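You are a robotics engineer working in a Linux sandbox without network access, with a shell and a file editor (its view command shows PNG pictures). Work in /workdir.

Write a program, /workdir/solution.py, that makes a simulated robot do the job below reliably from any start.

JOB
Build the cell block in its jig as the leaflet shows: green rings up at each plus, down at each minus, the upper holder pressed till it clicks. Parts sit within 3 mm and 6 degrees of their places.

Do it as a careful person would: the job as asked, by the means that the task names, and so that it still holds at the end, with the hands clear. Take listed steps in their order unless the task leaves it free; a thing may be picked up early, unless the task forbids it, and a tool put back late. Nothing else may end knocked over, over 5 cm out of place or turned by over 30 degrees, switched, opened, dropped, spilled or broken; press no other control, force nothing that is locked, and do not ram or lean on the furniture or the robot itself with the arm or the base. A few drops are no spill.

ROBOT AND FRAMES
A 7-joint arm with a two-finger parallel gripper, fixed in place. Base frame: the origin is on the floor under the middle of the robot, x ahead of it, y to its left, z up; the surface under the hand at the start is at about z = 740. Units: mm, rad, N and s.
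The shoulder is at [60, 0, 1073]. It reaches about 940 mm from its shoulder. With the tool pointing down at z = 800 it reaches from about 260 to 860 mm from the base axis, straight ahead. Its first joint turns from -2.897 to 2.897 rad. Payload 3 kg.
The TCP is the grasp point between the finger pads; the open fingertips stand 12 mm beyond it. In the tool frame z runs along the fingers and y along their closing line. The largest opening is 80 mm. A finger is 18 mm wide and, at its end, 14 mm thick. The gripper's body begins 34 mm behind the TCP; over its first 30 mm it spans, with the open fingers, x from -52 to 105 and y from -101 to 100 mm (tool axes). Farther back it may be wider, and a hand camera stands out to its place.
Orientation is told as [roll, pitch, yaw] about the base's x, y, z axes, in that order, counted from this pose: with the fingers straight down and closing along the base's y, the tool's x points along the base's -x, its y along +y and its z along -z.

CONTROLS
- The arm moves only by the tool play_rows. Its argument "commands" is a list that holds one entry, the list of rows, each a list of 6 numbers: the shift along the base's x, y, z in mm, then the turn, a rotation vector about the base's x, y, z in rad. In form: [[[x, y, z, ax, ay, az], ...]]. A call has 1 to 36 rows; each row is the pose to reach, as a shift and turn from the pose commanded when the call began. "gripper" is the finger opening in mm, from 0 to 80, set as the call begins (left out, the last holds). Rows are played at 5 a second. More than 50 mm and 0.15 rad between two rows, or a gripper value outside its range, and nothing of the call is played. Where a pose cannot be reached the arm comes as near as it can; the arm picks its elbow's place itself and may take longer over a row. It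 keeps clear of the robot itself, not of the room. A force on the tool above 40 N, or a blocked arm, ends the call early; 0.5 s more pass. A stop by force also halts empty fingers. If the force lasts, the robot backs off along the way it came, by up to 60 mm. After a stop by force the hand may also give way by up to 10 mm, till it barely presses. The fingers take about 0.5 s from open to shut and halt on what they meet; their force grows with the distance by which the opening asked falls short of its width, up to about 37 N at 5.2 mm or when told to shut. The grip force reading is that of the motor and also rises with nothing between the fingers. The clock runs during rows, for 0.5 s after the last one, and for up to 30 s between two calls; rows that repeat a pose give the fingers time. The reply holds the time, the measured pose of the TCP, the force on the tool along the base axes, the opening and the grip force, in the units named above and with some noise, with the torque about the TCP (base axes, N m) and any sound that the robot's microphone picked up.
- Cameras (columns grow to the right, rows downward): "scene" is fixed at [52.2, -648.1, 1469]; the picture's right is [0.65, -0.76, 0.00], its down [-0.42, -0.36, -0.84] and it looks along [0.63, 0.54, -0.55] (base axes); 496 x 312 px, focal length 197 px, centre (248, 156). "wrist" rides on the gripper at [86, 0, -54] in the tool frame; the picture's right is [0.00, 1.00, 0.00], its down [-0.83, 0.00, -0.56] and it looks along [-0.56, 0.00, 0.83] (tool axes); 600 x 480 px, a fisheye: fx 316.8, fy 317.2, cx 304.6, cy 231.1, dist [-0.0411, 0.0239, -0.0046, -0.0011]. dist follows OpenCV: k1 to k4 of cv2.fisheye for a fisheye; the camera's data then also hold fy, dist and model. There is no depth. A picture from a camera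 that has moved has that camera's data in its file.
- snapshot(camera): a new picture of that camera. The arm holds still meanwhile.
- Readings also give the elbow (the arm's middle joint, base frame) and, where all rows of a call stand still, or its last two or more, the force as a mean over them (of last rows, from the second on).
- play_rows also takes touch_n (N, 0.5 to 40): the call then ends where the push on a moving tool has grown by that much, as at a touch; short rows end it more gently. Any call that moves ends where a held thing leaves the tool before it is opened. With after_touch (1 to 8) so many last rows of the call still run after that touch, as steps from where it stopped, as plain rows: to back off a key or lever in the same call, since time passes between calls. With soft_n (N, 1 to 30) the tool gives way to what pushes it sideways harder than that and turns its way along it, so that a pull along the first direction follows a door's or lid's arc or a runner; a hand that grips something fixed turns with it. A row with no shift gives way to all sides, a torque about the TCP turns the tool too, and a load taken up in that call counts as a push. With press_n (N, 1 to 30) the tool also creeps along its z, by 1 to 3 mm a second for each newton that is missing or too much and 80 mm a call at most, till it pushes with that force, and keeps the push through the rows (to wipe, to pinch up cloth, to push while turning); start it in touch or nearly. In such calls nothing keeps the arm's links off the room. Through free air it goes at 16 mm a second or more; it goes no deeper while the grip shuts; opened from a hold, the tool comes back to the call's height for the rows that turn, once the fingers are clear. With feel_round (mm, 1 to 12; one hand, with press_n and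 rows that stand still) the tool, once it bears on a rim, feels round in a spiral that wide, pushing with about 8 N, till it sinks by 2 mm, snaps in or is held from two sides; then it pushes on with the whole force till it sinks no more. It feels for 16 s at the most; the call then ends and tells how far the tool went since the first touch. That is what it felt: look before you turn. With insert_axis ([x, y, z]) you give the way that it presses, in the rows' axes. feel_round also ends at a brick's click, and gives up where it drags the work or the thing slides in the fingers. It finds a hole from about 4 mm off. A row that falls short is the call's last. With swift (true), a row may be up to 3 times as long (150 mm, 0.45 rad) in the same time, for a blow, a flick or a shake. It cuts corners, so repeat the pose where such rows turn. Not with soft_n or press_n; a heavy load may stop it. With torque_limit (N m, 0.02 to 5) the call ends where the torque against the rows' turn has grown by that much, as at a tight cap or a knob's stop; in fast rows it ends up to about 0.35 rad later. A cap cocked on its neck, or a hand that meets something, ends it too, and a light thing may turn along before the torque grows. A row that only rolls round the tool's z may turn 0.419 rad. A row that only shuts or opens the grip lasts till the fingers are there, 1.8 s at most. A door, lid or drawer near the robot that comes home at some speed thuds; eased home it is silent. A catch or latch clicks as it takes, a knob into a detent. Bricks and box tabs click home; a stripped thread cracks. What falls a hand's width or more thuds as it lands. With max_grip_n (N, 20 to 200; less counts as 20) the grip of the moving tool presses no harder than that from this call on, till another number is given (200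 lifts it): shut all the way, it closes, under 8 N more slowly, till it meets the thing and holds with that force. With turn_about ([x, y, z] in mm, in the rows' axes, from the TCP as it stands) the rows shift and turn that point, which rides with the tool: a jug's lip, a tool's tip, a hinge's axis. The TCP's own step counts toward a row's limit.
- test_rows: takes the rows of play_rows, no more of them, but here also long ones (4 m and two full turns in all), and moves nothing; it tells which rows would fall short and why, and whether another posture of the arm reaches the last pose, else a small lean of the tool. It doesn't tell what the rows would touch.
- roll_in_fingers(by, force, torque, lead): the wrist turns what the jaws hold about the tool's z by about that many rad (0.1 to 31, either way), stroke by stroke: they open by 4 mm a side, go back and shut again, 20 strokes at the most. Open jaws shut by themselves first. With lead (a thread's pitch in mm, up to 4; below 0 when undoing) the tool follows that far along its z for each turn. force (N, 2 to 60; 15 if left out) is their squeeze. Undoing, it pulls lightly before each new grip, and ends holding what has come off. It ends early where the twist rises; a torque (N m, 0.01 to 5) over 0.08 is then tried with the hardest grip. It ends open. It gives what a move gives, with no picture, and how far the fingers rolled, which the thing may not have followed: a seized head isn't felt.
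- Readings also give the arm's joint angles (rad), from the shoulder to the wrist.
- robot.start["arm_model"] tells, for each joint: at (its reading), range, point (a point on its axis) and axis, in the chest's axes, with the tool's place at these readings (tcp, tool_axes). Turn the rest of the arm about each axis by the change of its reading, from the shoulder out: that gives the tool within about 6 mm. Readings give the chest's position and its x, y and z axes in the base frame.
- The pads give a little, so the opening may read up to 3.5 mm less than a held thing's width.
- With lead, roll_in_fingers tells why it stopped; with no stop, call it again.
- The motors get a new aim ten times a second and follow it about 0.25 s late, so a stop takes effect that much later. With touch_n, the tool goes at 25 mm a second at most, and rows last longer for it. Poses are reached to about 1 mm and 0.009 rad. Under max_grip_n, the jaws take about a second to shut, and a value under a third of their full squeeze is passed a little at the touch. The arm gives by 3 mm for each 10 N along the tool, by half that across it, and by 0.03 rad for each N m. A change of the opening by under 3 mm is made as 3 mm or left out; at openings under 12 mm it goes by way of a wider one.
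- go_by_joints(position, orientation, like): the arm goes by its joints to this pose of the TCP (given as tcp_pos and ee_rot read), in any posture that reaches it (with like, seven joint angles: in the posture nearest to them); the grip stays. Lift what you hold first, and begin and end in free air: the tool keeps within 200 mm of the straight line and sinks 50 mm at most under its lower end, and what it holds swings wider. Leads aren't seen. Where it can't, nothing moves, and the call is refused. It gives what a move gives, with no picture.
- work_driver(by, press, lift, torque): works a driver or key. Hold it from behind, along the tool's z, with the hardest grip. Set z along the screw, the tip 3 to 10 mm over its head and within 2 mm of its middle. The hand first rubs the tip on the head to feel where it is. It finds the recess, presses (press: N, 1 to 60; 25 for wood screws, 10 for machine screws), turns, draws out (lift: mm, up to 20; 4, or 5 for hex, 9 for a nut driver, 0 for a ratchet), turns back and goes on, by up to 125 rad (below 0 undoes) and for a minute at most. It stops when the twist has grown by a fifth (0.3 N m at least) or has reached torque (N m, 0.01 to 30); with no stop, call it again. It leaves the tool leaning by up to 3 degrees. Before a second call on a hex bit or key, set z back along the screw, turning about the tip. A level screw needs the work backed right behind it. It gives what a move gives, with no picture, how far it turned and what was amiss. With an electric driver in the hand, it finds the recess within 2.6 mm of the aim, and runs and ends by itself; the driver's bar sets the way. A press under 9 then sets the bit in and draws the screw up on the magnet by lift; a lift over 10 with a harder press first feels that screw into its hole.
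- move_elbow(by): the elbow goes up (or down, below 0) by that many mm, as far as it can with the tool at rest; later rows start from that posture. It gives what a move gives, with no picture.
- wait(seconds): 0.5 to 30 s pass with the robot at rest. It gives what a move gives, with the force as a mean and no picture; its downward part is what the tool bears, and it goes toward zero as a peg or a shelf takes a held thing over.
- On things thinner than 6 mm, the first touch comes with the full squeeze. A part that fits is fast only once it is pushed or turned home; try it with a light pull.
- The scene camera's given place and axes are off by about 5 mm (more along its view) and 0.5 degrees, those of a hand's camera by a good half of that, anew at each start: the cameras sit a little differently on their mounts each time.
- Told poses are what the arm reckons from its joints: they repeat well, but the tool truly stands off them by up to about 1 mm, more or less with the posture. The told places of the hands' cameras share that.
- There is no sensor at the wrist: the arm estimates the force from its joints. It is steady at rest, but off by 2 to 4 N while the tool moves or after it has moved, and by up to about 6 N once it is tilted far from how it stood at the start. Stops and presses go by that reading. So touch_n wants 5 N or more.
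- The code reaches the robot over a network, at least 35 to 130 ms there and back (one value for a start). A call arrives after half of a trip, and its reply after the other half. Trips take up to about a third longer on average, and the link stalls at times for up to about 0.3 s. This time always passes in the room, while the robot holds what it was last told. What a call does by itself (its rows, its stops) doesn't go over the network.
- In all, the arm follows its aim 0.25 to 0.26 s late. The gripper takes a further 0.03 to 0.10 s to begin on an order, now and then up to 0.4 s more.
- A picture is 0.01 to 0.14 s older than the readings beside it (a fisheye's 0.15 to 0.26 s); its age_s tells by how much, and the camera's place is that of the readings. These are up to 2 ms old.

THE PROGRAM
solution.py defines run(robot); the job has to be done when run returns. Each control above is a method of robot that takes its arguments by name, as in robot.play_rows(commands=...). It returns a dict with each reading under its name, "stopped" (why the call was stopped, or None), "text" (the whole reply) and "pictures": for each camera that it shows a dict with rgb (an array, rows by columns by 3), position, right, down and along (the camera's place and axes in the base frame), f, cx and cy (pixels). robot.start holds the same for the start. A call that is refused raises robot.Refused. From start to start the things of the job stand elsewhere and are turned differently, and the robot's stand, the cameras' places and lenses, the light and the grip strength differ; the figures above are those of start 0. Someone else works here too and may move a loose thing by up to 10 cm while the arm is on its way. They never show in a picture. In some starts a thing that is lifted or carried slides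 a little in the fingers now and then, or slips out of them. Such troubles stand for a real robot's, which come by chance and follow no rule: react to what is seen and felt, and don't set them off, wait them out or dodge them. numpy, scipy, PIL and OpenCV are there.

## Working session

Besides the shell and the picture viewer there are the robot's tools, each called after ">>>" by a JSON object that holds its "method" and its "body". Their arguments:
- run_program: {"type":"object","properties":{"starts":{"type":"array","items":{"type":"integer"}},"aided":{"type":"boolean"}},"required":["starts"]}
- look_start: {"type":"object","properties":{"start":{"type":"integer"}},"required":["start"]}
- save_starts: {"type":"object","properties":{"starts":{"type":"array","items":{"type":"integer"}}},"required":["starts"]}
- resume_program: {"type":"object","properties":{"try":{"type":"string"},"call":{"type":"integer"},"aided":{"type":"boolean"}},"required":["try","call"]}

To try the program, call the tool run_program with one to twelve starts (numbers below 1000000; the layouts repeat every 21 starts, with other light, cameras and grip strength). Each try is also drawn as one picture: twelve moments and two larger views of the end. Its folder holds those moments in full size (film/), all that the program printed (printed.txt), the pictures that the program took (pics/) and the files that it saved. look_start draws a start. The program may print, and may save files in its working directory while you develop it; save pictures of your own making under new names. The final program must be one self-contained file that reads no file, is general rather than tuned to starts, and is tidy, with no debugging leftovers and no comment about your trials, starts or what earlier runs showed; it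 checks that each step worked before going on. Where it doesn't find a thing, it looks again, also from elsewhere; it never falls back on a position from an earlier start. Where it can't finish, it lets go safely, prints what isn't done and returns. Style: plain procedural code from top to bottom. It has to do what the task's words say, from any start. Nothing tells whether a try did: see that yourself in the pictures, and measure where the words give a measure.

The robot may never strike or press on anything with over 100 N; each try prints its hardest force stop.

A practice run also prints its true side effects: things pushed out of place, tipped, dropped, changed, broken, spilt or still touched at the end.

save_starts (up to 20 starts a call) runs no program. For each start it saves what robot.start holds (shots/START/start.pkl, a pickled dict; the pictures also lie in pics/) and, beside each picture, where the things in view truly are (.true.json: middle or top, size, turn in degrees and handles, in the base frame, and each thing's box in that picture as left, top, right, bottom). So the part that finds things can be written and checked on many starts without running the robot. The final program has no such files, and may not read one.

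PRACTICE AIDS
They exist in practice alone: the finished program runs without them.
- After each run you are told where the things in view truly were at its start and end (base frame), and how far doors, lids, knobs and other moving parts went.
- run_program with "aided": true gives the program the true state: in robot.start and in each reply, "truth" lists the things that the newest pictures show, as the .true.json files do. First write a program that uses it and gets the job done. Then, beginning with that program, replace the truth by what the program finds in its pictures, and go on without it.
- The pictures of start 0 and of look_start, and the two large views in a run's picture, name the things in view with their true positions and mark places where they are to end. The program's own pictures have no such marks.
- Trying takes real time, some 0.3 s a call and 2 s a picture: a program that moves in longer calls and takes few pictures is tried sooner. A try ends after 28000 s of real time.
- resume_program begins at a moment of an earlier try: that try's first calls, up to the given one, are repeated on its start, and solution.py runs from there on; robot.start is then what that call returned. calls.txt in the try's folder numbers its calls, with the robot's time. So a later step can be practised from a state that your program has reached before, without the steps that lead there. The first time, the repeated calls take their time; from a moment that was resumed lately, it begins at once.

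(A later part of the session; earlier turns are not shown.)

```bash
cd /workdir && cat src/f_find.py src/g_plan.py
```

```text
# ---------------------------------------------------------------- finding the things

def find_jig(view):
    views = [view]
    start = bearing(S['tool'][:3, 3])
    for azimuth in (0, -35, 35, None):
        for _, x, y, yaw in search(views, 'jig', polar(450, start / 2, 0), 550, 0.55):
            T, share = fit(thing('jig', flat(x, y, TABLE + 8.2, yaw)), views[-1:], [8, 8, 0, 0, 0, 4])
            if share > 0.35:
                return thing('jig', T)
        if azimuth is not None:
            views.append(look_from(tool_pose(polar(480, azimuth, 1040), azimuth)))
    raise Trouble('the jig was not found')


def calibrate(jig):
    """Look at the jig from several sides, and solve for its pose and the camera's true mount."""
    middle, ahead = jig['pose'][:3, 3], yaw_of(jig['pose']) + 90
    views = [look_from(facing(middle, ahead + yaw, distance, slant))
             for yaw, distance, slant in ((-80, 270, 22), (0, 330, 30), (0, 250, 0), (90, 270, 22), (170, 270, 15))]
    jig['pose'], share = fit(jig, views, [8, 8, 0.2, 0.15, 0.15, 3], reaches=(8, 5, 3, 2, 2),
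                             mount_spread=[3, 3, 3, 0.7, 0.7, 0.7])
    if share < 0.5:
        raise Trouble('the jig could not be measured')
    return views


def read_marks(jig, views):
    """The sign of each column: 1 where the jig's strip has a red plus, else -1."""
    cross = np.array([(0, 0, 0), (3, 0, 0), (-3, 0, 0), (0, 3, 0), (0, -3, 0)])
    shares = [colour_share(views, move(jig['pose'], cross + (u, MARKS_AT, 0)), RED) for u in COLUMNS]
    debug('marks', np.array(shares))
    return [1 if share > max(shares) / 2 else -1 for share in shares]


def survey(jig):
    """Pictures of the whole bench."""
    middle = bearing(jig['pose'][:3, 3])
    stops = [(480, a) for a in (38, -18, -48)] + [(720, a) for a in (-50, -29, -8, 13, 34)]
    views = []
    for distance, azimuth in stops:
        T = tool_pose(polar(distance, middle + azimuth, 1020), middle + azimuth)
        glide(T)
        views.append(look())
    return views


def known(kind, placed=None):
    return [item for item in S['things'] if item['kind'] == kind and placed in (None, 'placed' in item)]


def nearby(item, distance=170):
    """The other things that may hide this one."""
    return [other for other in S['things'] if other is not item and other['kind'] != 'leaflet'
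            and np.linalg.norm(other['pose'][:2, 3] - item['pose'][:2, 3]) < distance]


def best_views(views, point, count=3):
    """The views that show a point from nearest by."""
    showing = [view for view in views if labels_at(view, project(move(inv(camera_of(view)), point))) != HIDDEN]
    return sorted(showing, key=lambda view: np.linalg.norm(camera_of(view)[:3, 3] - point))[:count]


def end_up(item):
    """1 for a thing the right way up, -1 for one upside down, 0 for one on its side."""
    return int(round(item['pose'][2, 2] / 1.4))


def refit(item, views, shift=4.0, rise=0.6, reaches=(8, 5, 3, 2), joined=(), may_turn=True):
    """Fit a thing that rests on something: it is free to shift and turn, hardly to rise or tilt."""
    spin = 0 if item['kind'] == 'cell' and end_up(item) else shift
    return fit(item, views, np.r_[shift, shift, rise, may_turn * np.array([0.2, 0.2, spin])], nearby(item), reaches,
               pose(rotation=item['pose'][:3, :3].T), joined=joined)


def chips_seen(board, views):
    """How much more than its back a board's front shows of chips, by the face that each view sees."""
    chips = np.array([(*part['outline'].mean(0), np.mean(part['z'])) for part in SHAPES['board'][1:]])
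    score = 0.0
    for view in views:
        facing_front = -unit(move(inv(board['pose']), camera_of(view)[:3, 3]) - (0, 0, 23))[1]
        points = chips if facing_front > 0 else chips * (-1, -1, 1)
        if abs(facing_front) > 0.3:
            score += facing_front * (colour_share([view], move(board['pose'], points), BLACK | GREY) - 0.35)
    return score


def guesses(pattern, x, y, yaw):
    """The kind of thing and the poses that a match of a pattern stands for."""
    if pattern.endswith('end'):
        in_caddy = any((abs(move(inv(caddy['pose']), (x, y, TABLE))) < (66, 43, 9)).all() for caddy in known('caddy'))
        return 'cell', [pose((x, y, TABLE + 35 + 6 * in_caddy), turn('x', 0 if pattern == 'plus end' else 180))]
    if pattern == 'lying cell':
        return 'cell', [flat(x, y, TABLE + 10.5, yaw + a) @ pose(rotation=turn('y', 90)) for a in (0, 180)]
    if pattern == 'stand':
        return 'board', [flat(x, y, TABLE + 7.5, yaw + a) @ pose((0, d, 0)) for a in (0, 180) for d in (-17, 0, 17)]
    return pattern, [flat(x, y, TABLE, yaw)]


def add_things(pattern, views, wanted, least):
    """Add up to `wanted` things that match a pattern and whose outline confirms it."""
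    jig = S['jig']['pose']
    if wanted <= 0:
        return
    for _, x, y, yaw in search(views, pattern, polar(600, bearing(jig[:3, 3]) - 8, 0), 640, least)[:wanted + 8]:
        u, v, _ = move(inv(jig), (x, y, 0))
        if wanted <= 0 or radius((x, y)) > 1000 or (abs(u) < 80 and abs(v) < 32):
            continue
        kind, poses = guesses(pattern, x, y, yaw)
        showing = best_views(views, poses[0][:3, 3])
        T, share = max((refit(thing(kind, T), showing) for T in poses), key=lambda result: result[1])
        if share > 0.4 and all(np.linalg.norm(T[:2, 3] - other['pose'][:2, 3]) > 15 for other in known(kind)):
            S['things'].append(thing(kind, T))
            wanted -= 1


def take_stock():
    """Survey the bench and list anew all that is not yet built in."""
    jig = S['jig']
    views = S['survey'] = survey(jig)
    S['things'] = [item for item in S['things'] if 'placed' in item]
    S['things'] += [thing('leaflet', flat(x, y, TABLE, yaw) @ pose(rotation=turn('x', -30))) for _, x, y, yaw
                    in search(views, 'leaflet', polar(850, bearing(jig['pose'][:3, 3]) - 5, 0), 200, 0.6)[:1]]
    add_things('caddy', views, 2, 0.4)
    for pattern, least in (('plus end', 0.42), ('minus end', 0.6), ('lying cell', 0.25)):
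        add_things(pattern, views, 12 - len(known('cell')), least)
    for pattern, kind, count in (('lower holder',) * 2 + (1,), ('upper holder',) * 2 + (1,),
                                 ('stand', 'board', 1), ('plate', 'plate', 3)):
        add_things(pattern, views, count - len(known(kind)), 0.45)
    for board in known('board', placed=False):
        S['stand'] = thing('stand', raised(board['pose'], -7.5))
    S['things'] += [S['stand']] if 'stand' in S else []


def free_spot(without):
    """A place on the bare mat, in easy reach and far from the other things."""
    middle = bearing(S['jig']['pose'][:3, 3])
    around = np.array([(x, y, 0) for x in range(-100, 101, 25) for y in range(-100, 101, 25)])

    def merit(spot):
        room = np.linalg.norm(obstacles(spot, without)[:, :2] - spot[:2], axis=1).min(initial=170)
        bare = colour_share(best_views(S['survey'], spot, 1) or S['survey'], spot + around, MAT)
        return room + 200 * bare - abs(radius(spot) - 560) / 5 - abs(bearing(spot) - middle) / 2

    return max((polar(r, middle + a, TABLE) for r in range(440, 681, 40) for a in range(-42, 43, 6)), key=merit)

# ---------------------------------------------------------------- choosing a grasp

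def cloud(kind):
    """Points that fill a thing's shape."""
    clouds = S.setdefault('clouds', {})
    if kind not in clouds:
        points = []
        for part in SHAPES[kind]:
            low, high = np.r_[part['outline'].min(0), part['z'][0]], np.r_[part['outline'].max(0), part['z'][1]]
            axes = [np.linspace(a, b, int((b - a) / 9) + 2) for a, b in zip(low, high)]
            grid = np.stack(np.meshgrid(*axes), -1).reshape(-1, 3)
            edges = part['edges'][:, 0]
            points += [grid[(grid @ part['normals'].T <= part['offsets'] + 0.01).all(1)],
                       edges[(edges[:, 2] > high[2] - 0.01) | (np.arange(len(edges)) % 5 == 0)]]
        clouds[kind] = np.vstack(points)
    return clouds[kind]


def obstacles(middle, *without):
    points = np.vstack([move(item['pose'], cloud(item['kind'])) for item in S['things']
                        if not any(item is other for other in without)])
    return points[np.linalg.norm(points[:, :2] - middle[:2], axis=1) < 330]


def clearance(T, opening, points):
    """The least distance of fingers, hand, camera and wrist from these points and from the bench."""
    y = opening / 2
    boxes = np.array([[(-9, y, -3), (9, y + 14, 12)], [(-10, y, -34), (10, y + 22, -3)],
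                      [(-52, -101, -260), (52, 101, -34)], [(52, -35, -120), (105, 35, -34)]], float)
    wrist = 88 * unit(move(inv(T), SHOULDER) * (1, 1, 0)) - (0, 0, 207)
    lowest = T[2, 3] + np.minimum(boxes[:, 0] * T[2, :3], boxes[:, 1] * T[2, :3]).sum(1).min()
    p = move(inv(T), points[points[:, 2] > lowest - 12])
    gaps = [np.linalg.norm(p - wrist, axis=1).min(initial=82) - 70]
    p[:, 1] = abs(p[:, 1])
    gaps += [np.linalg.norm(np.maximum(np.maximum(low - p, p - high), 0), axis=1).min(initial=12) for low, high in boxes]
    return min(*gaps, 4 * (lowest - TABLE))


def grasp(item, point, yaw, tilt, width, room=12, cost=0.0, drop=0.0, roll=0.0, twist=0.0):
    """A way to hold a thing: the tool at a point, tilted about the fingers' closing line.

    `drop` is how far over its seat the thing has to be let go. With `roll` or `twist` the fingers
    stand askew to the thing, and swing it round by that much as they close.
    """
    T = tool_pose(point, yaw) @ pose(rotation=turn('y', tilt))
    return {'grip': inv(T) @ item['pose'], 'width': width, 'drop': drop,
            'opening': min(80, width + room + (abs(roll) + abs(twist)) / 2),
            'skew': turn('ZXZ', [yaw + twist, roll, -yaw]),
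            'cost': cost + abs(tilt) / 2 + abs(twist) + 2 * abs(roll)}


def tool_on(item, hold):
    """Where the tool has to be for this grasp."""
    T = item['pose'] @ inv(hold['grip'])
    return turned(T, hold['skew'], T[:3, 3])


def either_way(largest, steps=(0, 7, 14, 22, 30, 37, 43, 50)):
    return sorted({side * angle for angle in steps for side in BOTH if angle <= largest})


def cell_grasps(cell, roughly):
    middle, axis = cell['pose'][:3, 3], cell['pose'][:3, 2]
    if end_up(cell):
        top, yaws = middle + 35 * end_up(cell) * axis, range(0, 360, 15)
        return ([grasp(cell, top - (0, 0, depth), yaw, tilt, 21, cost=8 - depth, roll=roll)
                 for depth in (8, 0) for yaw in yaws for tilt in either_way(50 if roughly else 30)
                 for roll in either_way(24 * roughly, (0, 12, 24))]
                + [grasp(cell, top + (0, 0, 3.5), yaw, 0, 21, cost=25, drop=8.5) for yaw in yaws if not roughly])
    along = np.degrees(np.arctan2(axis[1], axis[0]))
    across = [grasp(cell, middle + x * axis + (0, 0, 6 + abs(tilt) / 30 + high), along + a, tilt, 21,
                    cost=abs(x) / 10 + 3 * high, twist=twist)
              for x in (0, 30, -30) for a in (0, 180) for tilt in either_way(43) for high in (0, 3.5)
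              for twist in either_way(30, (0, 15, 30))]
    return across + [grasp(cell, middle + (0, 0, 6 + abs(tilt) / 30), along + a, tilt, 70, cost=15)
                     for a in (90, 270) for tilt in either_way(43)]


def grasps(item, roughly=False):
    """Ways to hold a thing for building it in or, `roughly`, just for bringing it nearer."""
    T, kind = item['pose'], item['kind']
    yaw = yaw_of(T)
    if kind == 'cell':
        return cell_grasps(item, roughly)
    if kind == 'lower holder':
        return [grasp(item, move(T, (x, 0, 74.5 + abs(tilt) / 12)), yaw + a, tilt, 4.6, 18)
                for x in (80.2, -80.2) for a in (90, 270) for tilt in either_way(43 if roughly else 14)]
    if kind == 'upper holder':
        return [grasp(item, move(T, (x, 0, 14.5 + abs(tilt) / 15)), yaw + a, tilt, 59.5, cost=abs(x) / 3)
                for x in either_way(49 * roughly, (0, 24.5, 49)) for a in (0, 180)
                for tilt in either_way(37 if roughly else 22)]
    if kind == 'plate':
        return [grasp(item, move(T, (0, 0, 15 + abs(tilt) / 12)), yaw + a, tilt, 14 if a % 180 else 0.6,
                      cost=a % 180 / 6, room=16, twist=twist)
                for a in range(0, 360, 90 if roughly else 180) for tilt in either_way(43 if roughly else 30)
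                for twist in either_way(30 * (roughly and a % 180 == 0), (0, 15, 30))]
    return [grasp(item, move(T, (x, 0, 67 + abs(tilt) / 12)), yaw + a, tilt, 1.6, 18, abs(x) / 2, 16, twist=twist)
            for x in either_way(72 if roughly else 40, (0, 20, 40, 72)) for a in (0, 180)
            for tilt in either_way(50 if roughly else 30) for twist in either_way(25 * roughly, (0, 10, 18, 25))]


def rating(T, opening, points):
    """What it costs to put the hand at T; infinite where it cannot go."""
    wrist = angles_of(T)[0] - bearing(T[:3, 3])
    if T[2, 2] > -0.6 or abs(wrist - 45) > 150 or min(reach_left(T), reach_left(above(T))) < 8:
        return np.inf
    gap = clearance(T, opening, points)
    return np.inf if gap < 1.2 else 40 / gap + abs(wrist - 30) / 60


def best_seat(hold, seats, points):
    """Of the poses that a held thing may end in, the one that suits the hand best: (cost, pose)."""
    return min(((rating(raised(seat, hold['drop'] + 1.5) @ inv(hold['grip']), hold['width'] + 6, points), seat)
                for seat in seats), key=lambda option: option[0])


def choose_grasp(item, seats, options, ignoring=()):
    """The best grasp that serves both for picking a thing up and for setting it on one of the seats."""
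    here, there = obstacles(item['pose'][:3, 3], item, *ignoring), obstacles(seats[0][:3, 3], item)
    own = move(item['pose'], cloud(item['kind']))
    best, choice = np.inf, None
    for hold in sorted(options, key=lambda hold: hold['cost']):
        if hold['cost'] + 6 > best:
            break
        cost = hold['cost'] + rating(tool_on(item, hold), hold['opening'], here)
        if cost + 3 < best and clearance(tool_on(item, hold), hold['opening'], own) > 1.2:
            cost += best_seat(hold, seats, there)[0]
            if cost < best:
                best, choice = cost, hold
    return choice
```

```bash
cd /workdir && cat src/h_hand.py
```

```text
# ---------------------------------------------------------------- picking and placing

# For each kind, heights over its seat: where it hovers for a last look, and where it may first touch.
HOVER = {'lower holder': 30, 'cell': 85, 'board': 90, 'upper holder': 35, 'plate': 30}
ENTRY = {'lower holder': 8, 'cell': 13.5, 'board': 70.5, 'upper holder': 10, 'plate': 3}


def locate(item, views):
    """Measure a thing where it is expected."""
    T, share = refit(item, views)
    debug('locate', item['kind'], T[:3, 3] - item['pose'][:3, 3], round(share, 2))
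    if share < 0.4:
        raise Trouble(f"the {item['kind']} is not where it was")
    item['pose'] = T


def locate_from_above(item, views):
    """Edge-on the board looks like the mat, so from above it is followed by its stand."""
    seen = S['stand'] if item['kind'] == 'board' else item
    offset = inv(seen['pose']) @ item['pose']
    locate(seen, views)
    item['pose'] = seen['pose'] @ offset


def pick(item, hold):
    """Take a last look at a thing, come straight down on it and grip it."""
    T = tool_on(item, hold)
    yaw, *lean = angles_of(T)
    over = within_reach(facing(T[:3, 3], yaw, 150, 8, lean))
    points = obstacles(T[:3, 3])
    while over[2, 3] < CRUISE and any(clearance(U, hold['opening'], points) < 10
                                      for U in leg(over, raised(T, over[2, 3] - T[2, 3]), 15) + [over]):
        over = raised(over, 15)
    views = [look_from(over, gripper=float(hold['opening']))]
    locate_from_above(item, views)
    T = tool_on(item, hold)
    glide(raised(T, over[2, 3] - T[2, 3]), raised(T, 45), pace=20)
    locate_from_above(item, views + [look()])
    T = tool_on(item, hold)
    glide(raised(T, 25), touch_n=12)
    settle(raised(T, 25), 0.4)
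    glide(T, pace=5, touch_n=12)
    item['pose'] = turned(item['pose'], hold['skew'], S['tool'][:3, 3])
    grip = inv(S['tool']) @ item['pose']
    width = fingers(0)
    debug('pick', item['kind'], as_step(inv(T) @ S['tool']), 'width', width, S['reading']['gripper_force'])
    if not -4 < width - hold['width'] < 2:
        raise Trouble(f"the fingers missed the {item['kind']}")
    S['held'], item['hold'] = item, dict(hold, grip=grip, skew=np.eye(3))


def lift():
    glide(raised(S['aim'], 25), pace=8)


def over_the_block(item, view):
    """The board's lit edge is as pale as the mat; over the jig, though, any green will do for it."""
    if item['kind'] != 'board':
        return view
    return dict(view, label=np.where(view['label'] & (MAT | RING), PCB, view['label']))


def measure_grip(item, view):
    """Find how the held thing sits in the fingers: as it was gripped, unless it has clearly slid or swung."""
    item['pose'] = view['tool'] @ item['hold']['grip']
    pivot, others, view = inv(item['hold']['grip']), nearby(item), over_the_block(item, view)
    play = 0.25 if item['kind'] == 'board' else 0.6
    trials = [(0, 0, [0.2, 1, 0.3, play, 0.2, play], 0.0), (0, 0, [0.4, 1, 2, play, 5, play], 0.06)]
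    trials += [(slide, swing, [2, 1, 4, play, 6, play], 0.12)
               for slide, swing in [(4 * k, 0) for k in range(5)] + [(0, a) for a in (-16, -8, 8, 16)]]
    fits = []
    for slide, swing, spread, penalty in trials:
        start = raised(view['tool'] @ pose(rotation=turn('y', swing)) @ item['hold']['grip'], -slide)
        T, share = fit(thing(item['kind'], start), [view], spread, others, (10, 6, 3, 2) if penalty else (5, 3, 2), pivot)
        fits.append((share - penalty, T))
    share, T = max(fits, key=lambda result: result[0])
    debug('grip', as_step(inv(view['tool']) @ T @ pivot), [round(float(f[0]), 2) for f in fits])
    if share < 0.3:
        raise Trouble(f"the {item['kind']} is not in the fingers as it should be")
    item['pose'], item['hold']['grip'] = T, inv(view['tool']) @ T


def measure_base(base, view):
    """Where the view shows the thing that is built on. Its place is noted; its height is known and stays."""
    cells = known('cell', placed=True) if base['kind'] == 'lower holder' else []
    # The upper holder hides all but one end of the block and the jig, which does not tell how they are turned.
    hidden = S['held'] is not None and S['held']['kind'] == 'upper holder'
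    T, share = refit(base, [view], 1.0, 0.5, (4, 3, 2), cells + [S['jig']] * hidden, may_turn=not hidden)
    debug('base', as_step(inv(base['pose']) @ T), round(share, 2))
    if share < 0.3:
        raise Trouble(f"the {base['kind']} is not where it was")
    if not hidden:
        change = levelled(T, base['pose'][2, 3]) @ inv(base['pose'])
        for member in [base] + cells:
            member['pose'] = change @ member['pose']
    return T


def push_down(goal, force, pace=2):
    """Go down toward a pose until the push reaches this force; returns the height that is left."""
    follow(leg(S['aim'], goal, pace) + [goal] * 2, touch_n=force)
    return S['tool'][2, 3] - goal[2, 3]


def lower(item, goal):
    """Lower a held thing into its seat; tells whether it is in."""
    kind = item['kind']
    if kind == 'upper holder':
        left = push_down(raised(goal, -2), 14) - 2
        debug('down', as_step(inv(goal) @ S['tool']), S['reading']['contact_force'])
        return left < 7
    slack = min(4, (ENTRY[kind] - item['hold']['drop']) / 2)
    left = push_down(raised(goal, -1), 9) - 1
    debug('down', as_step(inv(goal) @ S['tool']), S['reading']['contact_force'])
    if kind == 'board':
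        measure_grip(item, look())
        return left < slack and abs(item['pose'][2, 0]) < 0.05
    if left > slack:
        follow([S['aim']] * 4, press_n=9, feel_round=3, insert_axis=[0, 0, -1])
        S['aim'] = S['tool']
        debug('felt', as_step(inv(goal) @ S['tool']), [l for l in S['reading']['text'].split('\n') if 'touch' in l])
    return S['tool'][2, 3] < goal[2, 3] + slack


def let_go():
    """Open the fingers a little and draw them off."""
    item, S['held'] = S['held'], None
    fingers(max(item.pop('hold')['width'] + 6, 12))
    lift()


def insert(item, base, seats):
    """Carry the held thing to one of its seats (poses on the thing `base`), and lower it in."""
    hold, kind = item['hold'], item['kind']
    _, seat = best_seat(hold, [base['pose'] @ seat for seat in seats], obstacles(base['pose'][:3, 3], item))
    seat = inv(base['pose']) @ seat
    travel(raised(base['pose'] @ seat, HOVER[kind]) @ inv(hold['grip']))
    for _ in range(4):
        view = look()
        measure_grip(item, view)
        T = measure_base(base, view) @ seat @ inv(hold['grip'])
        glide(raised(T, HOVER[kind]), pace=12)
        if not follow(leg(S['aim'], raised(T, ENTRY[kind] + 3), 5), touch_n=12):
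            settle(raised(T, ENTRY[kind] + 3))
            debug('settled', as_step(inv(raised(T, ENTRY[kind] + 3)) @ S['tool']), S['reading']['contact_force'])
            if lower(item, raised(T, hold['drop'])):
                item['pose'] = base['pose'] @ seat
                return
        glide(raised(S['aim'], T[2, 3] + HOVER[kind] - S['aim'][2, 3]), pace=8)
    raise Trouble(f'the {kind} would not go in')


def set_down(item, seats):
    """Carry the held thing to one of these poses on the mat, and leave it there."""
    hold = item['hold']
    _, seat = best_seat(hold, seats, obstacles(seats[0][:3, 3], item))
    measure_grip(item, look_from(raised(seat, 40) @ inv(hold['grip'])))
    T = seat @ inv(hold['grip'])
    glide(raised(T, 40), raised(T, 15), pace=12, touch_n=12)
    settle(raised(T, 15), 0.4)
    push_down(raised(T, -1), 8, 1.5)
    debug('set down', as_step(inv(T) @ S['tool']), S['reading']['contact_force'])
    item['pose'] = seat
    let_go()


def on_the_mat(item, sign):
    """The poses in which a thing can be left at a free spot; for a cell, `sign` tells which end is up."""
    rest = np.eye(4)
    if item['kind'] == 'cell':
        rest = pose((0, 0, 35), turn('x', 90 - 90 * sign)) if sign else pose((0, 0, 10.5), item['pose'][:3, :3])
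    x, y, z = free_spot(item)
    return [flat(x, y, z, yaw) @ rest for yaw in range(0, 360, 15)]


def cells_in_the_way(item, seats):
    """The loose cells that have to go before the hand can get at a thing."""
    cells = [cell for cell in known('cell', placed=False) if cell is not item]
    cells.sort(key=lambda cell: np.linalg.norm(cell['pose'][:3, 3] - item['pose'][:3, 3]))
    for count in range(5):
        hold = choose_grasp(item, seats, grasps(item, roughly=True), cells[:count])
        if hold is not None:
            return [cell for cell in cells[:count]
                    if clearance(tool_on(item, hold), hold['opening'], move(cell['pose'], cloud('cell'))) < 2]
    raise Trouble(f"the {item['kind']} is out of reach")


def move_aside(item, seats):
    hold = choose_grasp(item, seats, grasps(item, roughly=True))
    if hold is None:
        raise Trouble(f"the {item['kind']} is out of reach")
    debug('nearer', item['kind'], item['pose'][:3, 3], angles_of(tool_on(item, hold)), as_step(pose(rotation=hold['skew']))[3:], seats[0][:3, 3])
    pick(item, hold)
    lift()
    set_down(item, seats)


def make_room(item, sign):
    for cell in cells_in_the_way(item, on_the_mat(item, sign)):
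        move_aside(cell, on_the_mat(cell, end_up(cell)))


def bring_nearer(item, sign):
    """Move a thing that is too far off, hemmed in or lying to where it can be gripped properly."""
    if end_up(item) == 0 and choose_grasp(item, on_the_mat(item, sign), grasps(item, roughly=True)) is None:
        make_room(item, 0)
        # The hand can stand a cell up best when the end that has to go up points away from the robot.
        move_aside(item, [T for T in on_the_mat(item, 0) if sign * T[:2, 2] @ unit(T[:2, 3] - SHOULDER[:2]) > 0.3])
    make_room(item, sign)
    move_aside(item, on_the_mat(item, sign))


def draw_board_in(board):
    """Slide the board, in its stand, a little toward the robot; the stand must stay near its place."""
    middle = board['pose'][:3, 3]
    nearer = polar(radius(middle) - 35, bearing(middle), middle[2])
    askew = wrap(bearing(middle) - yaw_of(board['pose']), 180)
    seat = pose(nearer, turn('z', np.clip(askew, -17, 17)) @ board['pose'][:3, :3])
    options = [dict(hold, drop=0) for hold in grasps(board, roughly=True)]
    hold = None if S.get('stand moved') else choose_grasp(board, [seat], options)
    if hold is None:
        raise Trouble('the board is out of reach')
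    debug('draw in', middle, angles_of(tool_on(board, hold)), as_step(pose(rotation=hold['skew']))[3:], inv(hold['grip'])[:3, 3])
    pick(board, hold)
    S['stand moved'] = True
    glide(pose(seat[:3, 3] * (1, 1, 0) + (0, 0, board['pose'][2, 3]), seat[:3, :3]) @ inv(board['hold']['grip']), pace=4)
    board['pose'], S['stand']['pose'] = seat, raised(seat, -7.5)
    let_go()
    take_stock()
```

```bash
cd /workdir && cat src/i_job.py; cat dev/mk.py dev/main.py dev/ld.py; ls dev runs
```

```text
# ---------------------------------------------------------------- the job

def leaflet_steps(signs):
    """What is built in, in order: a name, the kind of part, what it goes on, its poses there, and a cell's sign."""
    steps = [('lower holder', 'lower holder', 'jig', [flat(0, 0, 1.8, yaw) for yaw in (0, 180)], 1)]
    for sign, mark in ((1, 'plus'), (-1, 'minus')):
        steps += [(f'{mark} cell in the {row} row, column {column + 1}', 'cell', 'lower holder',
                   [flat(COLUMNS[column], v, 36.9, yaw) @ pose(rotation=turn('x', 90 - 90 * sign))
                    for yaw in range(0, 360, 15)], sign)
                  for row, v in (('far', 17.5), ('near', -17.5)) for column in range(6) if signs[column] == sign]
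    steps += [('board', 'board', 'lower holder', [flat(0, 0, 2)], 1),
              ('upper holder', 'upper holder', 'lower holder', [flat(0, 0, 62.6, yaw) for yaw in (0, 180)], 1)]
    return steps + [(f'nickel plate {k + 1}', 'plate', 'upper holder', [flat(u, 0, 11.7, yaw) for yaw in (0, 180)], 1)
                    for k, u in enumerate(POCKETS)]


def inspect_board(board):
    """Look at one face of the board from two sides: measure it and its stand, and see where its chips are."""
    middle = move(board['pose'], (0, 0, 25))
    yaw = bearing(middle) + wrap(yaw_of(board['pose']) + 90 - bearing(middle), 180)
    views = [look_from(within_reach(facing(middle, yaw + side, 230, 35))) for side in (-30, 30)]
    locate(board, views)
    debug('chips', chips_seen(board, views))
    if chips_seen(board, views) < 0:
        board['pose'] = board['pose'] @ flat(0, 0, 0, 180)
    S['stand']['pose'] = raised(board['pose'], -7.5)
    S['stand']['pose'], _ = refit(S['stand'], views, 8.0, reaches=(25, 12, 6, 3, 2))
    locate(board, views)


def choose_part(kind, seats, sign):
    """A loose part for these seats and the grasp for it. The farthest part that will do goes first."""
    parts = sorted(known(kind, placed=False), key=lambda item: -radius(item['pose'][:3, 3]))
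    upright = [item for item in parts if end_up(item) == sign]
    lying = [item for item in parts if end_up(item) == 0]
    if not upright + lying:
        raise Trouble(f'no {kind} was found')
    for item in upright:
        if kind == 'board':
            inspect_board(item)
        hold = choose_grasp(item, seats, grasps(item))
        if hold is not None:
            return item, hold
    if kind == 'board':
        draw_board_in(upright[0])
    else:
        bring_nearer((lying + upright)[-1], sign)
    return None, None


def clicked():
    return bool(S['heard'] & {'snap', 'click'})


def press_home(holder):
    """Press on the upper holder with the shut fingers till it clicks, keeping it in the middle of the block."""
    glide(raised(S['aim'], 25))
    seen, share = refit(thing(holder['kind'], raised(holder['pose'], 3)), [look()], 2.0, 3.0)
    debug('resting', seen[:3, 3] - holder['pose'][:3, 3], round(share, 2))
    if share < 0.4 or seen[2, 3] > holder['pose'][2, 3] + 7:
        raise Trouble('the upper holder does not sit on the cells')
    middle = tool_pose(move(holder['pose'], (0, 0, 23.7)), angles_of(S['aim'])[0])
    T = pose((seen - holder['pose'])[:3, 3] * (1, 1, 0)) @ middle
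    fingers(0)
    glide(raised(T, 10), pace=8, touch_n=12)
    settle(raised(T, 10), 0.4)
    rest = S['reading']['contact_force'][2]
    for height in range(3, -14, -2):
        stopped = follow([raised(T, height)] * 3)
        push = S['reading']['contact_force'][2] - rest
        debug('press', height, (S['tool'] - middle)[:3, 3], S['reading']['contact_force'])
        if stopped or clicked() or push > 30:
            break
        if push > 3:
            T = pose((middle - S['tool'])[:3, 3] * (0.7, 0.7, 0)) @ T
    for pace in (2, 5):
        if not clicked():
            glide(raised(T, 10))
            push_down(raised(T, -20), 38, pace)
            debug('hard press', (S['tool'] - middle)[:3, 3], S['reading']['contact_force'])
    glide(raised(middle, 15), pace=8)
    if not clicked():
        raise Trouble('the upper holder did not click')


def confirm(item):
    """Check by sight that a thing sits where it was put."""
    glide(raised(S['aim'], 25))
    views = [look()]
    for yaw in (60, -30, None):
        T, share = refit(item, [over_the_block(item, view) for view in views], rise=2.0)
        off = T[:3, 3] - item['pose'][:3, 3]
        debug('placed', off, as_step(inv(item['pose']) @ T)[3:], round(share, 2))
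        if share > 0.4 and np.linalg.norm(off[:2]) < 3 and abs(off[2]) < 4:
            if item['kind'].endswith('holder'):
                item['pose'] = levelled(T, item['pose'][2, 3])
            item['placed'] = True
            return
        if yaw is not None:
            middle = item['pose'][:3, 3]
            views.append(look_from(facing(middle, bearing(middle) + yaw, 220, 20)))
    raise Trouble(f"the {item['kind']} does not sit in its place")


def inspect_block(holder):
    """Look straight down on the block, and measure where its cells stand."""
    middle = move(holder['pose'], (0, 0, 72))
    yaw = bearing(middle) + 30 + wrap(yaw_of(holder['pose']) - bearing(middle) - 30, 180)
    view = look_from(facing(middle, yaw, 170, 25), gripper=80.0)
    measure_base(holder, view)
    S['jig']['pose'], _ = refit(S['jig'], [view], 1.0, 0.3, (5, 3, 2), may_turn=False)


def build_in(kind, base_kind, seats, sign):
    base = known(base_kind, placed=True)[0]
    if kind == 'upper holder':
        inspect_block(base)
    for _ in range(2):
        item, hold = choose_part(kind, [base['pose'] @ seat for seat in seats], sign)
        if hold is not None:
            break
    else:
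        raise Trouble(f'the {kind} cannot be gripped')
    debug('PART', kind, item['pose'][:3, 3], angles_of(tool_on(item, hold)), inv(hold['grip'])[:3, 3])
    pick(item, hold)
    lift()
    S['heard'] = set()
    insert(item, base, seats)
    let_go()
    if kind == 'upper holder' and not clicked():
        press_home(item)
    confirm(item)
    if kind.endswith('holder') and abs(wrap(yaw_of(item['pose']) - yaw_of(base['pose']))) > 90:
        item['pose'] = item['pose'] @ flat(0, 0, 0, 180)


def clear_hand():
    """After a step went wrong: put down what is still held, and raise the hand."""
    item = S['held']
    if item is not None and S['reading']['opening'] > item['hold']['width'] - 4:
        glide(above(S['aim']), pace=12)
        item['pose'] = S['aim'] @ item['hold']['grip']
        seats = [raised(S['stand']['pose'], 7.5)] if item['kind'] == 'board' else on_the_mat(item, end_up(item))
        try:
            set_down(item, seats)
        except Trouble:
            push_down(raised(S['aim'], -40), 8)
    S['held'] = None
    fingers(min(80, max(S['reading']['opening'] + 8, 14)))
    glide(above(S['aim']), pace=12)


def prepare(robot):
    """Find the jig, calibrate on it and survey the bench; returns the steps to do."""
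    S.update(robot=robot, held=None, heard=set())
    note(robot.start)
    S['aim'] = S['tool']
    learn_camera(robot.start['pictures']['wrist'], S['tool'])
    jig = S['jig'] = find_jig(make_view(robot.start['pictures']['wrist'], robot.start['opening']))
    steps = leaflet_steps(read_marks(jig, calibrate(jig)))
    jig['placed'], S['things'] = True, [jig]
    take_stock()
    return steps


def do_step(name, *step):
    """Do one step; after a mishap, take stock anew and try again."""
    for _ in range(5):
        try:
            debug('STEP', name)
            build_in(*step)
            return
        except Trouble as trouble:
            print(f'{name}: {trouble}')
            clear_hand()
            take_stock()
            debug(checkpoint('stock'))
    raise Trouble(f'gave up on the {name}')


def run(robot):
    steps = [('whole block',)]
    try:
        steps = prepare(robot)
        while steps:
            debug(checkpoint(steps=steps))
            do_step(*steps[0])
            steps.pop(0)
        print('The cell block is built.')
    except (Trouble, robot.Refused) as trouble:
        print(f'Stopped: {trouble}. Not done:', '; '.join(step[0] for step in steps))
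    try:
        clear_hand()
    except (Trouble, robot.Refused) as trouble:
        print(f'The hand could not be cleared: {trouble}')
import sys,glob,base64,zlib
"""mk.py main.py [run call]"""
s=''.join(open(f).read() for f in sorted(glob.glob('/workdir/src/*.py')))+open('/workdir/dev/hook.py').read()
if len(sys.argv)>2:
    d=open(glob.glob(f'/workdir/runs/{sys.argv[2]}*/state_{sys.argv[3]}.pkl')[0],'rb').read()
    s+=f'RESUME=({sys.argv[3]},{base64.b64encode(d)!r})\n'
open('/workdir/solution.py','w').write(s+open(sys.argv[1]).read())
_run, _prepare = run, prepare
def prepare(robot):
    if RESUME:
        restore(robot); S.setdefault('heard',set()); return S['steps']
    return _prepare(Proxy(robot))
def run(robot):
    import sys, io
    out=sys.stdout; log=open('full.txt','w')
    class Tee:
        def write(s,t):
            log.write(t); log.flush()
        def flush(s): pass
    sys.stdout=Tee()
    try: _run(robot); debug('END', S['reading']['t'])
    finally:
        sys.stdout=out; dump()
        lines=open('full.txt').read().split('\n')
        print('\n'.join(l[:150] for l in lines if l and (not l.startswith('[') or '>>' in l and 'snap' not in l or 'END' in l))[-1100:])
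import glob, pickle, sys, os
os.chdir('/workdir')
for f in sorted(glob.glob('/workdir/src/*.py')): exec(compile(open(f).read(), f, 'exec'), globals())
PAL={MAT:(60,110,60),PURPLE:(200,0,200),BLUE:(255,80,0),ORANGE:(0,140,255),YELLOW:(0,255,255),RED:(0,0,255),BLACK:(0,0,0),GREY:(200,200,200),PCB:(0,255,0),RING:(200,255,150),HIDDEN:(90,60,60)}
def paint(l):
    o=np.zeros(l.shape+(3,),np.uint8)
    for k,c in PAL.items(): o[l==k]=c
    return o
def tile(ims, cols, path='dev/a.png'):
    ims=[i if i.ndim==3 else np.dstack([i]*3) for i in ims]
    h = max(i.shape[0] for i in ims); w = max(i.shape[1] for i in ims)
    ims = [np.pad(i, ((0, h - i.shape[0]), (0, w - i.shape[1]), (0, 0))) for i in ims]
    while len(ims) % cols: ims.append(np.zeros_like(ims[0]))
    cv2.imwrite(path, np.vstack([np.hstack(ims[i:i + cols]) for i in range(0, len(ims), cols)]))
import time, json
def startpic(s):
    d=pickle.load(open(f'shots/{s}/start.pkl','rb'))
    return d
def toolof(r): return pose(r['tcp_pos'], Rotation.from_euler('xyz', r['ee_rot']).as_matrix() @ FINGERS_DOWN)
def begin(s):
    d=startpic(s); learn_camera(d['pictures']['wrist'], toolof(d)); return d
TRUTH=pickle.load(open('dev/truth.pkl','rb'))
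def overlay(view,items,others=(),sc=3,pad=15,g=.8,reach=2,crop=None):
    O=[outline(view,it,list(items)+list(others)) for it in items]
    uv=np.vstack([o[1] for o in O])
    if not len(uv): return np.zeros((5,5,3),np.uint8)
    x0,y0=np.maximum(uv.min(0)-pad,0).astype(int); x1,y1=np.minimum(uv.max(0)+pad,[600,480]).astype(int)
    if crop: x0,y0,x1,y1=crop
    im=(255*np.clip(view['rgb'][y0:y1,x0:x1,::-1]/255.,0,1)**g).astype(np.uint8)
    im=cv2.resize(im,None,fx=sc,fy=sc,interpolation=cv2.INTER_CUBIC)
    for P,px,n,c in O:
        if not len(P): continue
        out,ok=find_edges(view,px,n,c,reach)
        for (u,v),o,k in zip(px,out,ok):
            cv2.circle(im,(int(((u-x0+.5)*sc-.5)*16),int(((v-y0+.5)*sc-.5)*16)),16,(0,0,255) if k and abs(o)<.6 else (0,255,255) if k else (255,255,0),-1,cv2.LINE_AA,4)
    return im
np.set_printoptions(precision=2,suppress=True,linewidth=170)
def survey_of(s,run='008'):
    begin(s); L,T=pickle.load(open(f'runs/{run}_start{s}/views.pkl','rb'))
    return [make_view(p,p.get('opening',80)) for t,p in L],T
def load(run):
    D=pickle.load(open(glob.glob(f'runs/{run}/log.pkl')[0],'rb')); S['lens']=D['lens']; S['mount']=D['mount']; S['mount error']=D['err']
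    S['rays']=rays(np.dstack(np.meshgrid(np.arange(600),np.arange(480))).astype(float))
    return D
def views_of(D,idx=None):
    return [make_view(D['pics'][i],D['pics'][i]['opening']) for i in (range(len(D['pics'])) if idx is None else idx)]
def desc(T):
    z=T[:3,2]; return f'[{T[0,3]:.2f} {T[1,3]:.2f} {T[2,3]:.2f} yaw {yaw_of(T):.2f} tilt {np.degrees(z[0]):.2f} {np.degrees(z[1]):.2f}]'
def debug(*a): print(*a)
dev:
a.png
b.png
bundle.py
cal.pkl
col.py
err0.pkl
ex1.py
ex2.py
ex3.py
fit.py
hook.py
jig.pkl
jigs.pkl
ld.py
lib.py
m0.png
m1.png
m_board.py
m_jig.py
m_low.py
m_press.py
m_rest.py
m_up.py
main.py
mk.py
mont.py
mv.py
reach.py
show.py
t1.py
t10.py
t11.py
t12.py
t13.py
t14.py
t15.py
t16.py
t17.py
t18.py
t19.py
t2.py
t20.py
t21.py
t22.py
t23.py
t24.py
t25.py
t26.py
t27.py
t28.py
t29.py
t3.py
t30.py
t4.py
t5.py
t6.py
t7.py
t8.py
t9.py
things.pkl
truth.pkl
v5.pkl

runs:
002_start1
003_start0
004_start0
005_start0
006_start0
007_start0
007_start13
007_start15
007_start17
007_start2
007_start8
008_start13
008_start15
008_start17
008_start2
009_start0
009_start13
009_start15
009_start16
009_start2
009_start6
010_start0
010_start16
011_start1
011_start13
011_start16
011_start2
012_start16
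013_start16
014_start16
015_start16
016_start16
017_start16
018_start0
018_start15
018_start17
018_start2
```

```bash
cd /workdir && cat dev/hook.py; cat dev/t25.py; ls runs/018_start0 runs/018_start15 | head -80; tail -40 runs/018_start0/full.txt
```

```text
# ---- development hooks
import pickle, time, base64, zlib
LOG=[]; TR={}; CALLS=[0]; RESUME=None
_make_view=make_view
def make_view(picture, opening):
    v=_make_view(picture, opening); q=dict(picture); q['opening']=opening; q['call']=CALLS[0]
    q['things']=pickle.loads(pickle.dumps(S.get('things',[]))); q.pop('truth',None); LOG.append(q); v['n']=len(LOG)-1
    return v
def debug(*a):
    if a[0] is not None: print(f'[{CALLS[0]} p{len(LOG)-1}]',*a)
class Proxy:
    def __init__(s,r): s.r=r
    def __getattr__(s,k):
        f=getattr(s.r,k)
        if k not in ('play_rows','snapshot','wait','go_by_joints','move_elbow','test_rows'): return f
        def g(**kw):
            r=f(**kw); CALLS[0]+=1
            for t in r.get('truth',[]): TR[(t['name'],tuple(t['centre']))]=t
            S['truth']=r.get('truth',S.get('truth'))
            snd={q:r[q] for q in r if 'sound' in q or 'heard' in q}
            if (r.get('stopped') and 'as much as was asked' not in r['stopped']) or any(snd.values()) or 'click' in r['text'] or 'thud' in r['text']: debug('>>',r['stopped'],snd,r['text'][-200:] if not snd else '')
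            return r
        return g
def dump(**more):
    pickle.dump(dict(pics=LOG,truth=list(TR.values()),mount=S['mount'],lens=S['lens'],err=S['mount error'],things=S.get('things'),**more),open('log.pkl','wb'))
def checkpoint(tag='',steps=None):
    if steps is not None: S['steps']=steps
    open(f'state_{CALLS[0]}.pkl','wb').write(zlib.compress(pickle.dumps({k:v for k,v in S.items() if k not in('robot','rays','clouds','survey')}|{'survey':[dict(v,rgb=None) for v in S['survey']]}))); debug('CHECKPOINT',tag)
def restore(robot):
    S.update(pickle.loads(zlib.decompress(base64.b64decode(RESUME[1])))); CALLS[0]=RESUME[0]
    S['robot']=Proxy(robot); S['rays']=rays(np.dstack(np.meshgrid(np.arange(600),np.arange(480))).astype(float))
np.set_printoptions(precision=2,suppress=True,linewidth=170)
def desc(T):
    z=T[:3,2]; return f'[{T[0,3]:.2f} {T[1,3]:.2f} {T[2,3]:.2f} yaw {yaw_of(T):.2f} tilt {np.degrees(z[0]):.2f} {np.degrees(z[1]):.2f}]'
exec(open('/workdir/dev/ld.py').read())
def held(D,i):
    v=views_of(D,[i])[0]; S['things']=D['pics'][i]['things']
    it=[t for t in S['things'] if 'hold' in t and 'placed' not in t][0]; it['pose']=v['tool']@it['hold']['grip']; return v,it
if __name__=='__main__' and len(sys.argv)==1:
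    ims=[]
    D=load('011_start13'); v,it=held(D,38); ims.append(overlay(v,[it],sc=1.5,crop=(100,60,500,460)))
    D=load('011_start16'); 
    for i in (60,64): v,it=held(D,i); ims.append(overlay(v,[it],nearby(it),sc=1.5,crop=(100,60,500,460)))
    v=views_of(D,[67])[0]; S['things']=D['pics'][67]['things']; ims.append(overlay(v,known('board')+known('stand'),sc=1.5,crop=(100,0,500,400)))
    D=load('011_start2'); v,it=held(D,52); ims.append(overlay(v,known('lower holder'),S['things'],sc=1.5,crop=(100,0,500,400)))
    D=load('011_start1'); v=best_views(views_of(D,range(56,64)),np.array([931,-108,775.]),1)[0];S['things']=D['things']; ims.append(overlay(v,known('leaflet')+known('cell'),sc=1.25,crop=(60,0,540,480)))
    c=[c for c in known('cell',False) if c['pose'][0,3]>900][0]; print(move(inv(known('leaflet')[0]['pose']@pose(rotation=turn('x',30))),c['pose'][:3,3]), desc(known('leaflet')[0]['pose']))
    tile(ims,3)
runs/018_start0:
calls.txt
film
film.png
full.txt
log.pkl
pics
printed.txt
solution.py
state_116.pkl
state_137.pkl
state_163.pkl
state_185.pkl
state_209.pkl
state_226.pkl
state_246.pkl
state_26.pkl
state_271.pkl
state_296.pkl
state_314.pkl
state_364.pkl
state_431.pkl
state_449.pkl
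state_467.pkl
state_48.pkl
state_485.pkl
state_73.pkl
state_91.pkl

runs/018_start15:
calls.txt
film
film.png
full.txt
log.pkl
pics
printed.txt
solution.py
state_117.pkl
state_138.pkl
state_160.pkl
state_179.pkl
state_200.pkl
state_219.pkl
state_240.pkl
state_26.pkl
state_261.pkl
state_280.pkl
state_301.pkl
state_325.pkl
state_376.pkl
state_397.pkl
state_421.pkl
state_48.pkl
state_71.pkl
state_92.pkl
[364 p85] CHECKPOINT stock
[364 p85] STEP board
[368 p87] locate board [ 0.78 -1.92  1.91] 0.66
[368 p87] chips -0.7823963362778981
[368 p87] locate board [-0.16 -1.6  -1.24] 0.62
[368 p87] PART board [701.34 587.3  748.73] [182.12   1.11 -29.98] [-20.   -0.   69.5]
[370 p88] locate stand [-0.12  0.19 -0.29] 0.92
[372 p89] locate stand [ 0.25 -0.06  0.04] 0.93
[376 p89] pick board [ 0.1   0.27 -0.14  0.26 -0.11 -0.  ] width 0.9 36.7
[379 p90] grip [ -0.05  -0.89   1.36   0.61 -13.26   0.41] [0.44, 0.6, 0.41, 0.4, 0.46, 0.4, 0.51, 0.44, 0.52, 0.28, 0.44]
[379 p90] base [-0.13  0.26  0.1   0.06  0.07  0.11] 0.75
[383 p90] settled [ 0.1   0.11  0.38 -0.02  0.18 -0.17] [4.1, 0.2, 1.1]
[384 p90] down [ 15.29   0.38 -18.13   0.15  -0.04  -0.04] [3.0, 1.0, 1.8]
[385 p91] grip [0.04 0.24 0.04 0.13 0.06 0.06] [0.49, 0.35, 0.33, 0.36, 0.34, 0.3, 0.39, 0.31, 0.41, 0.26, 0.33]
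[387 p92] grip [-0.09 -0.38 -0.24 -0.2  -0.1   0.14] [0.41, 0.32, 0.31, 0.28, 0.27, 0.28, 0.33, 0.26, 0.22, 0.31, 0.21]
[387 p92] base [ 0.35  0.04  0.11 -0.02  0.01 -0.04] 0.8
[393 p92] settled [-0.   -0.38 -0.01 -0.03  0.07 -0.12] [2.8, -1.3, 0.3]
[394 p92] down [ 10.78  -0.63 -12.51   0.18   0.24  -0.04] [3.8, 0.8, 4.0]
[395 p93] grip [ 0.11 -0.08  0.14 -0.08  0.14  0.09] [0.44, 0.38, 0.22, 0.31, 0.3, 0.3, 0.26, 0.24, 0.26, 0.26, 0.24]
[397 p94] grip [-0.03 -0.29 -0.08 -0.15 -0.03 -0.03] [0.41, 0.34, 0.27, 0.3, 0.28, 0.28, 0.28, 0.29, 0.3, 0.32, 0.18]
[397 p94] base [-0.03 -0.02  0.1   0.01  0.03  0.02] 0.82
[403 p94] settled [ 0.15 -0.01 -0.17 -0.09  0.09  0.01] [1.3, 1.3, 2.2]
[404 p94] down [ 0.24 -0.72 -4.83  0.06  0.6  -0.17] [2.0, -2.1, 4.2]
[405 p95] grip [ 0.13  0.74  0.31  0.45  0.19 -0.97] [0.41, 0.36, 0.29, 0.27, 0.32, 0.31, 0.39, 0.31, 0.34, 0.29, 0.29]
[409 p96] placed [ 1.06 -7.5   0.96] [-0.21 -0.02  0.86] 0.64
[411 p97] placed [ 0.75 -9.35  7.29] [-0.38 -0.02  0.88] 0.29
[413 p98] placed [0.26 2.19 3.57] [-0.68 -0.13  0.98] 0.24
board: the board does not sit in its place
[431 p106] CHECKPOINT stock
[431 p106] STEP board
board: no board was found
[449 p114] CHECKPOINT stock
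[449 p114] STEP board
board: no board was found
[467 p122] CHECKPOINT stock
[467 p122] STEP board
board: no board was found
[485 p130] CHECKPOINT stock
Stopped: gave up on the board. Not done: board; upper holder; nickel plate 1; nickel plate 2; nickel plate 3
[487 p130] END 948.0
```

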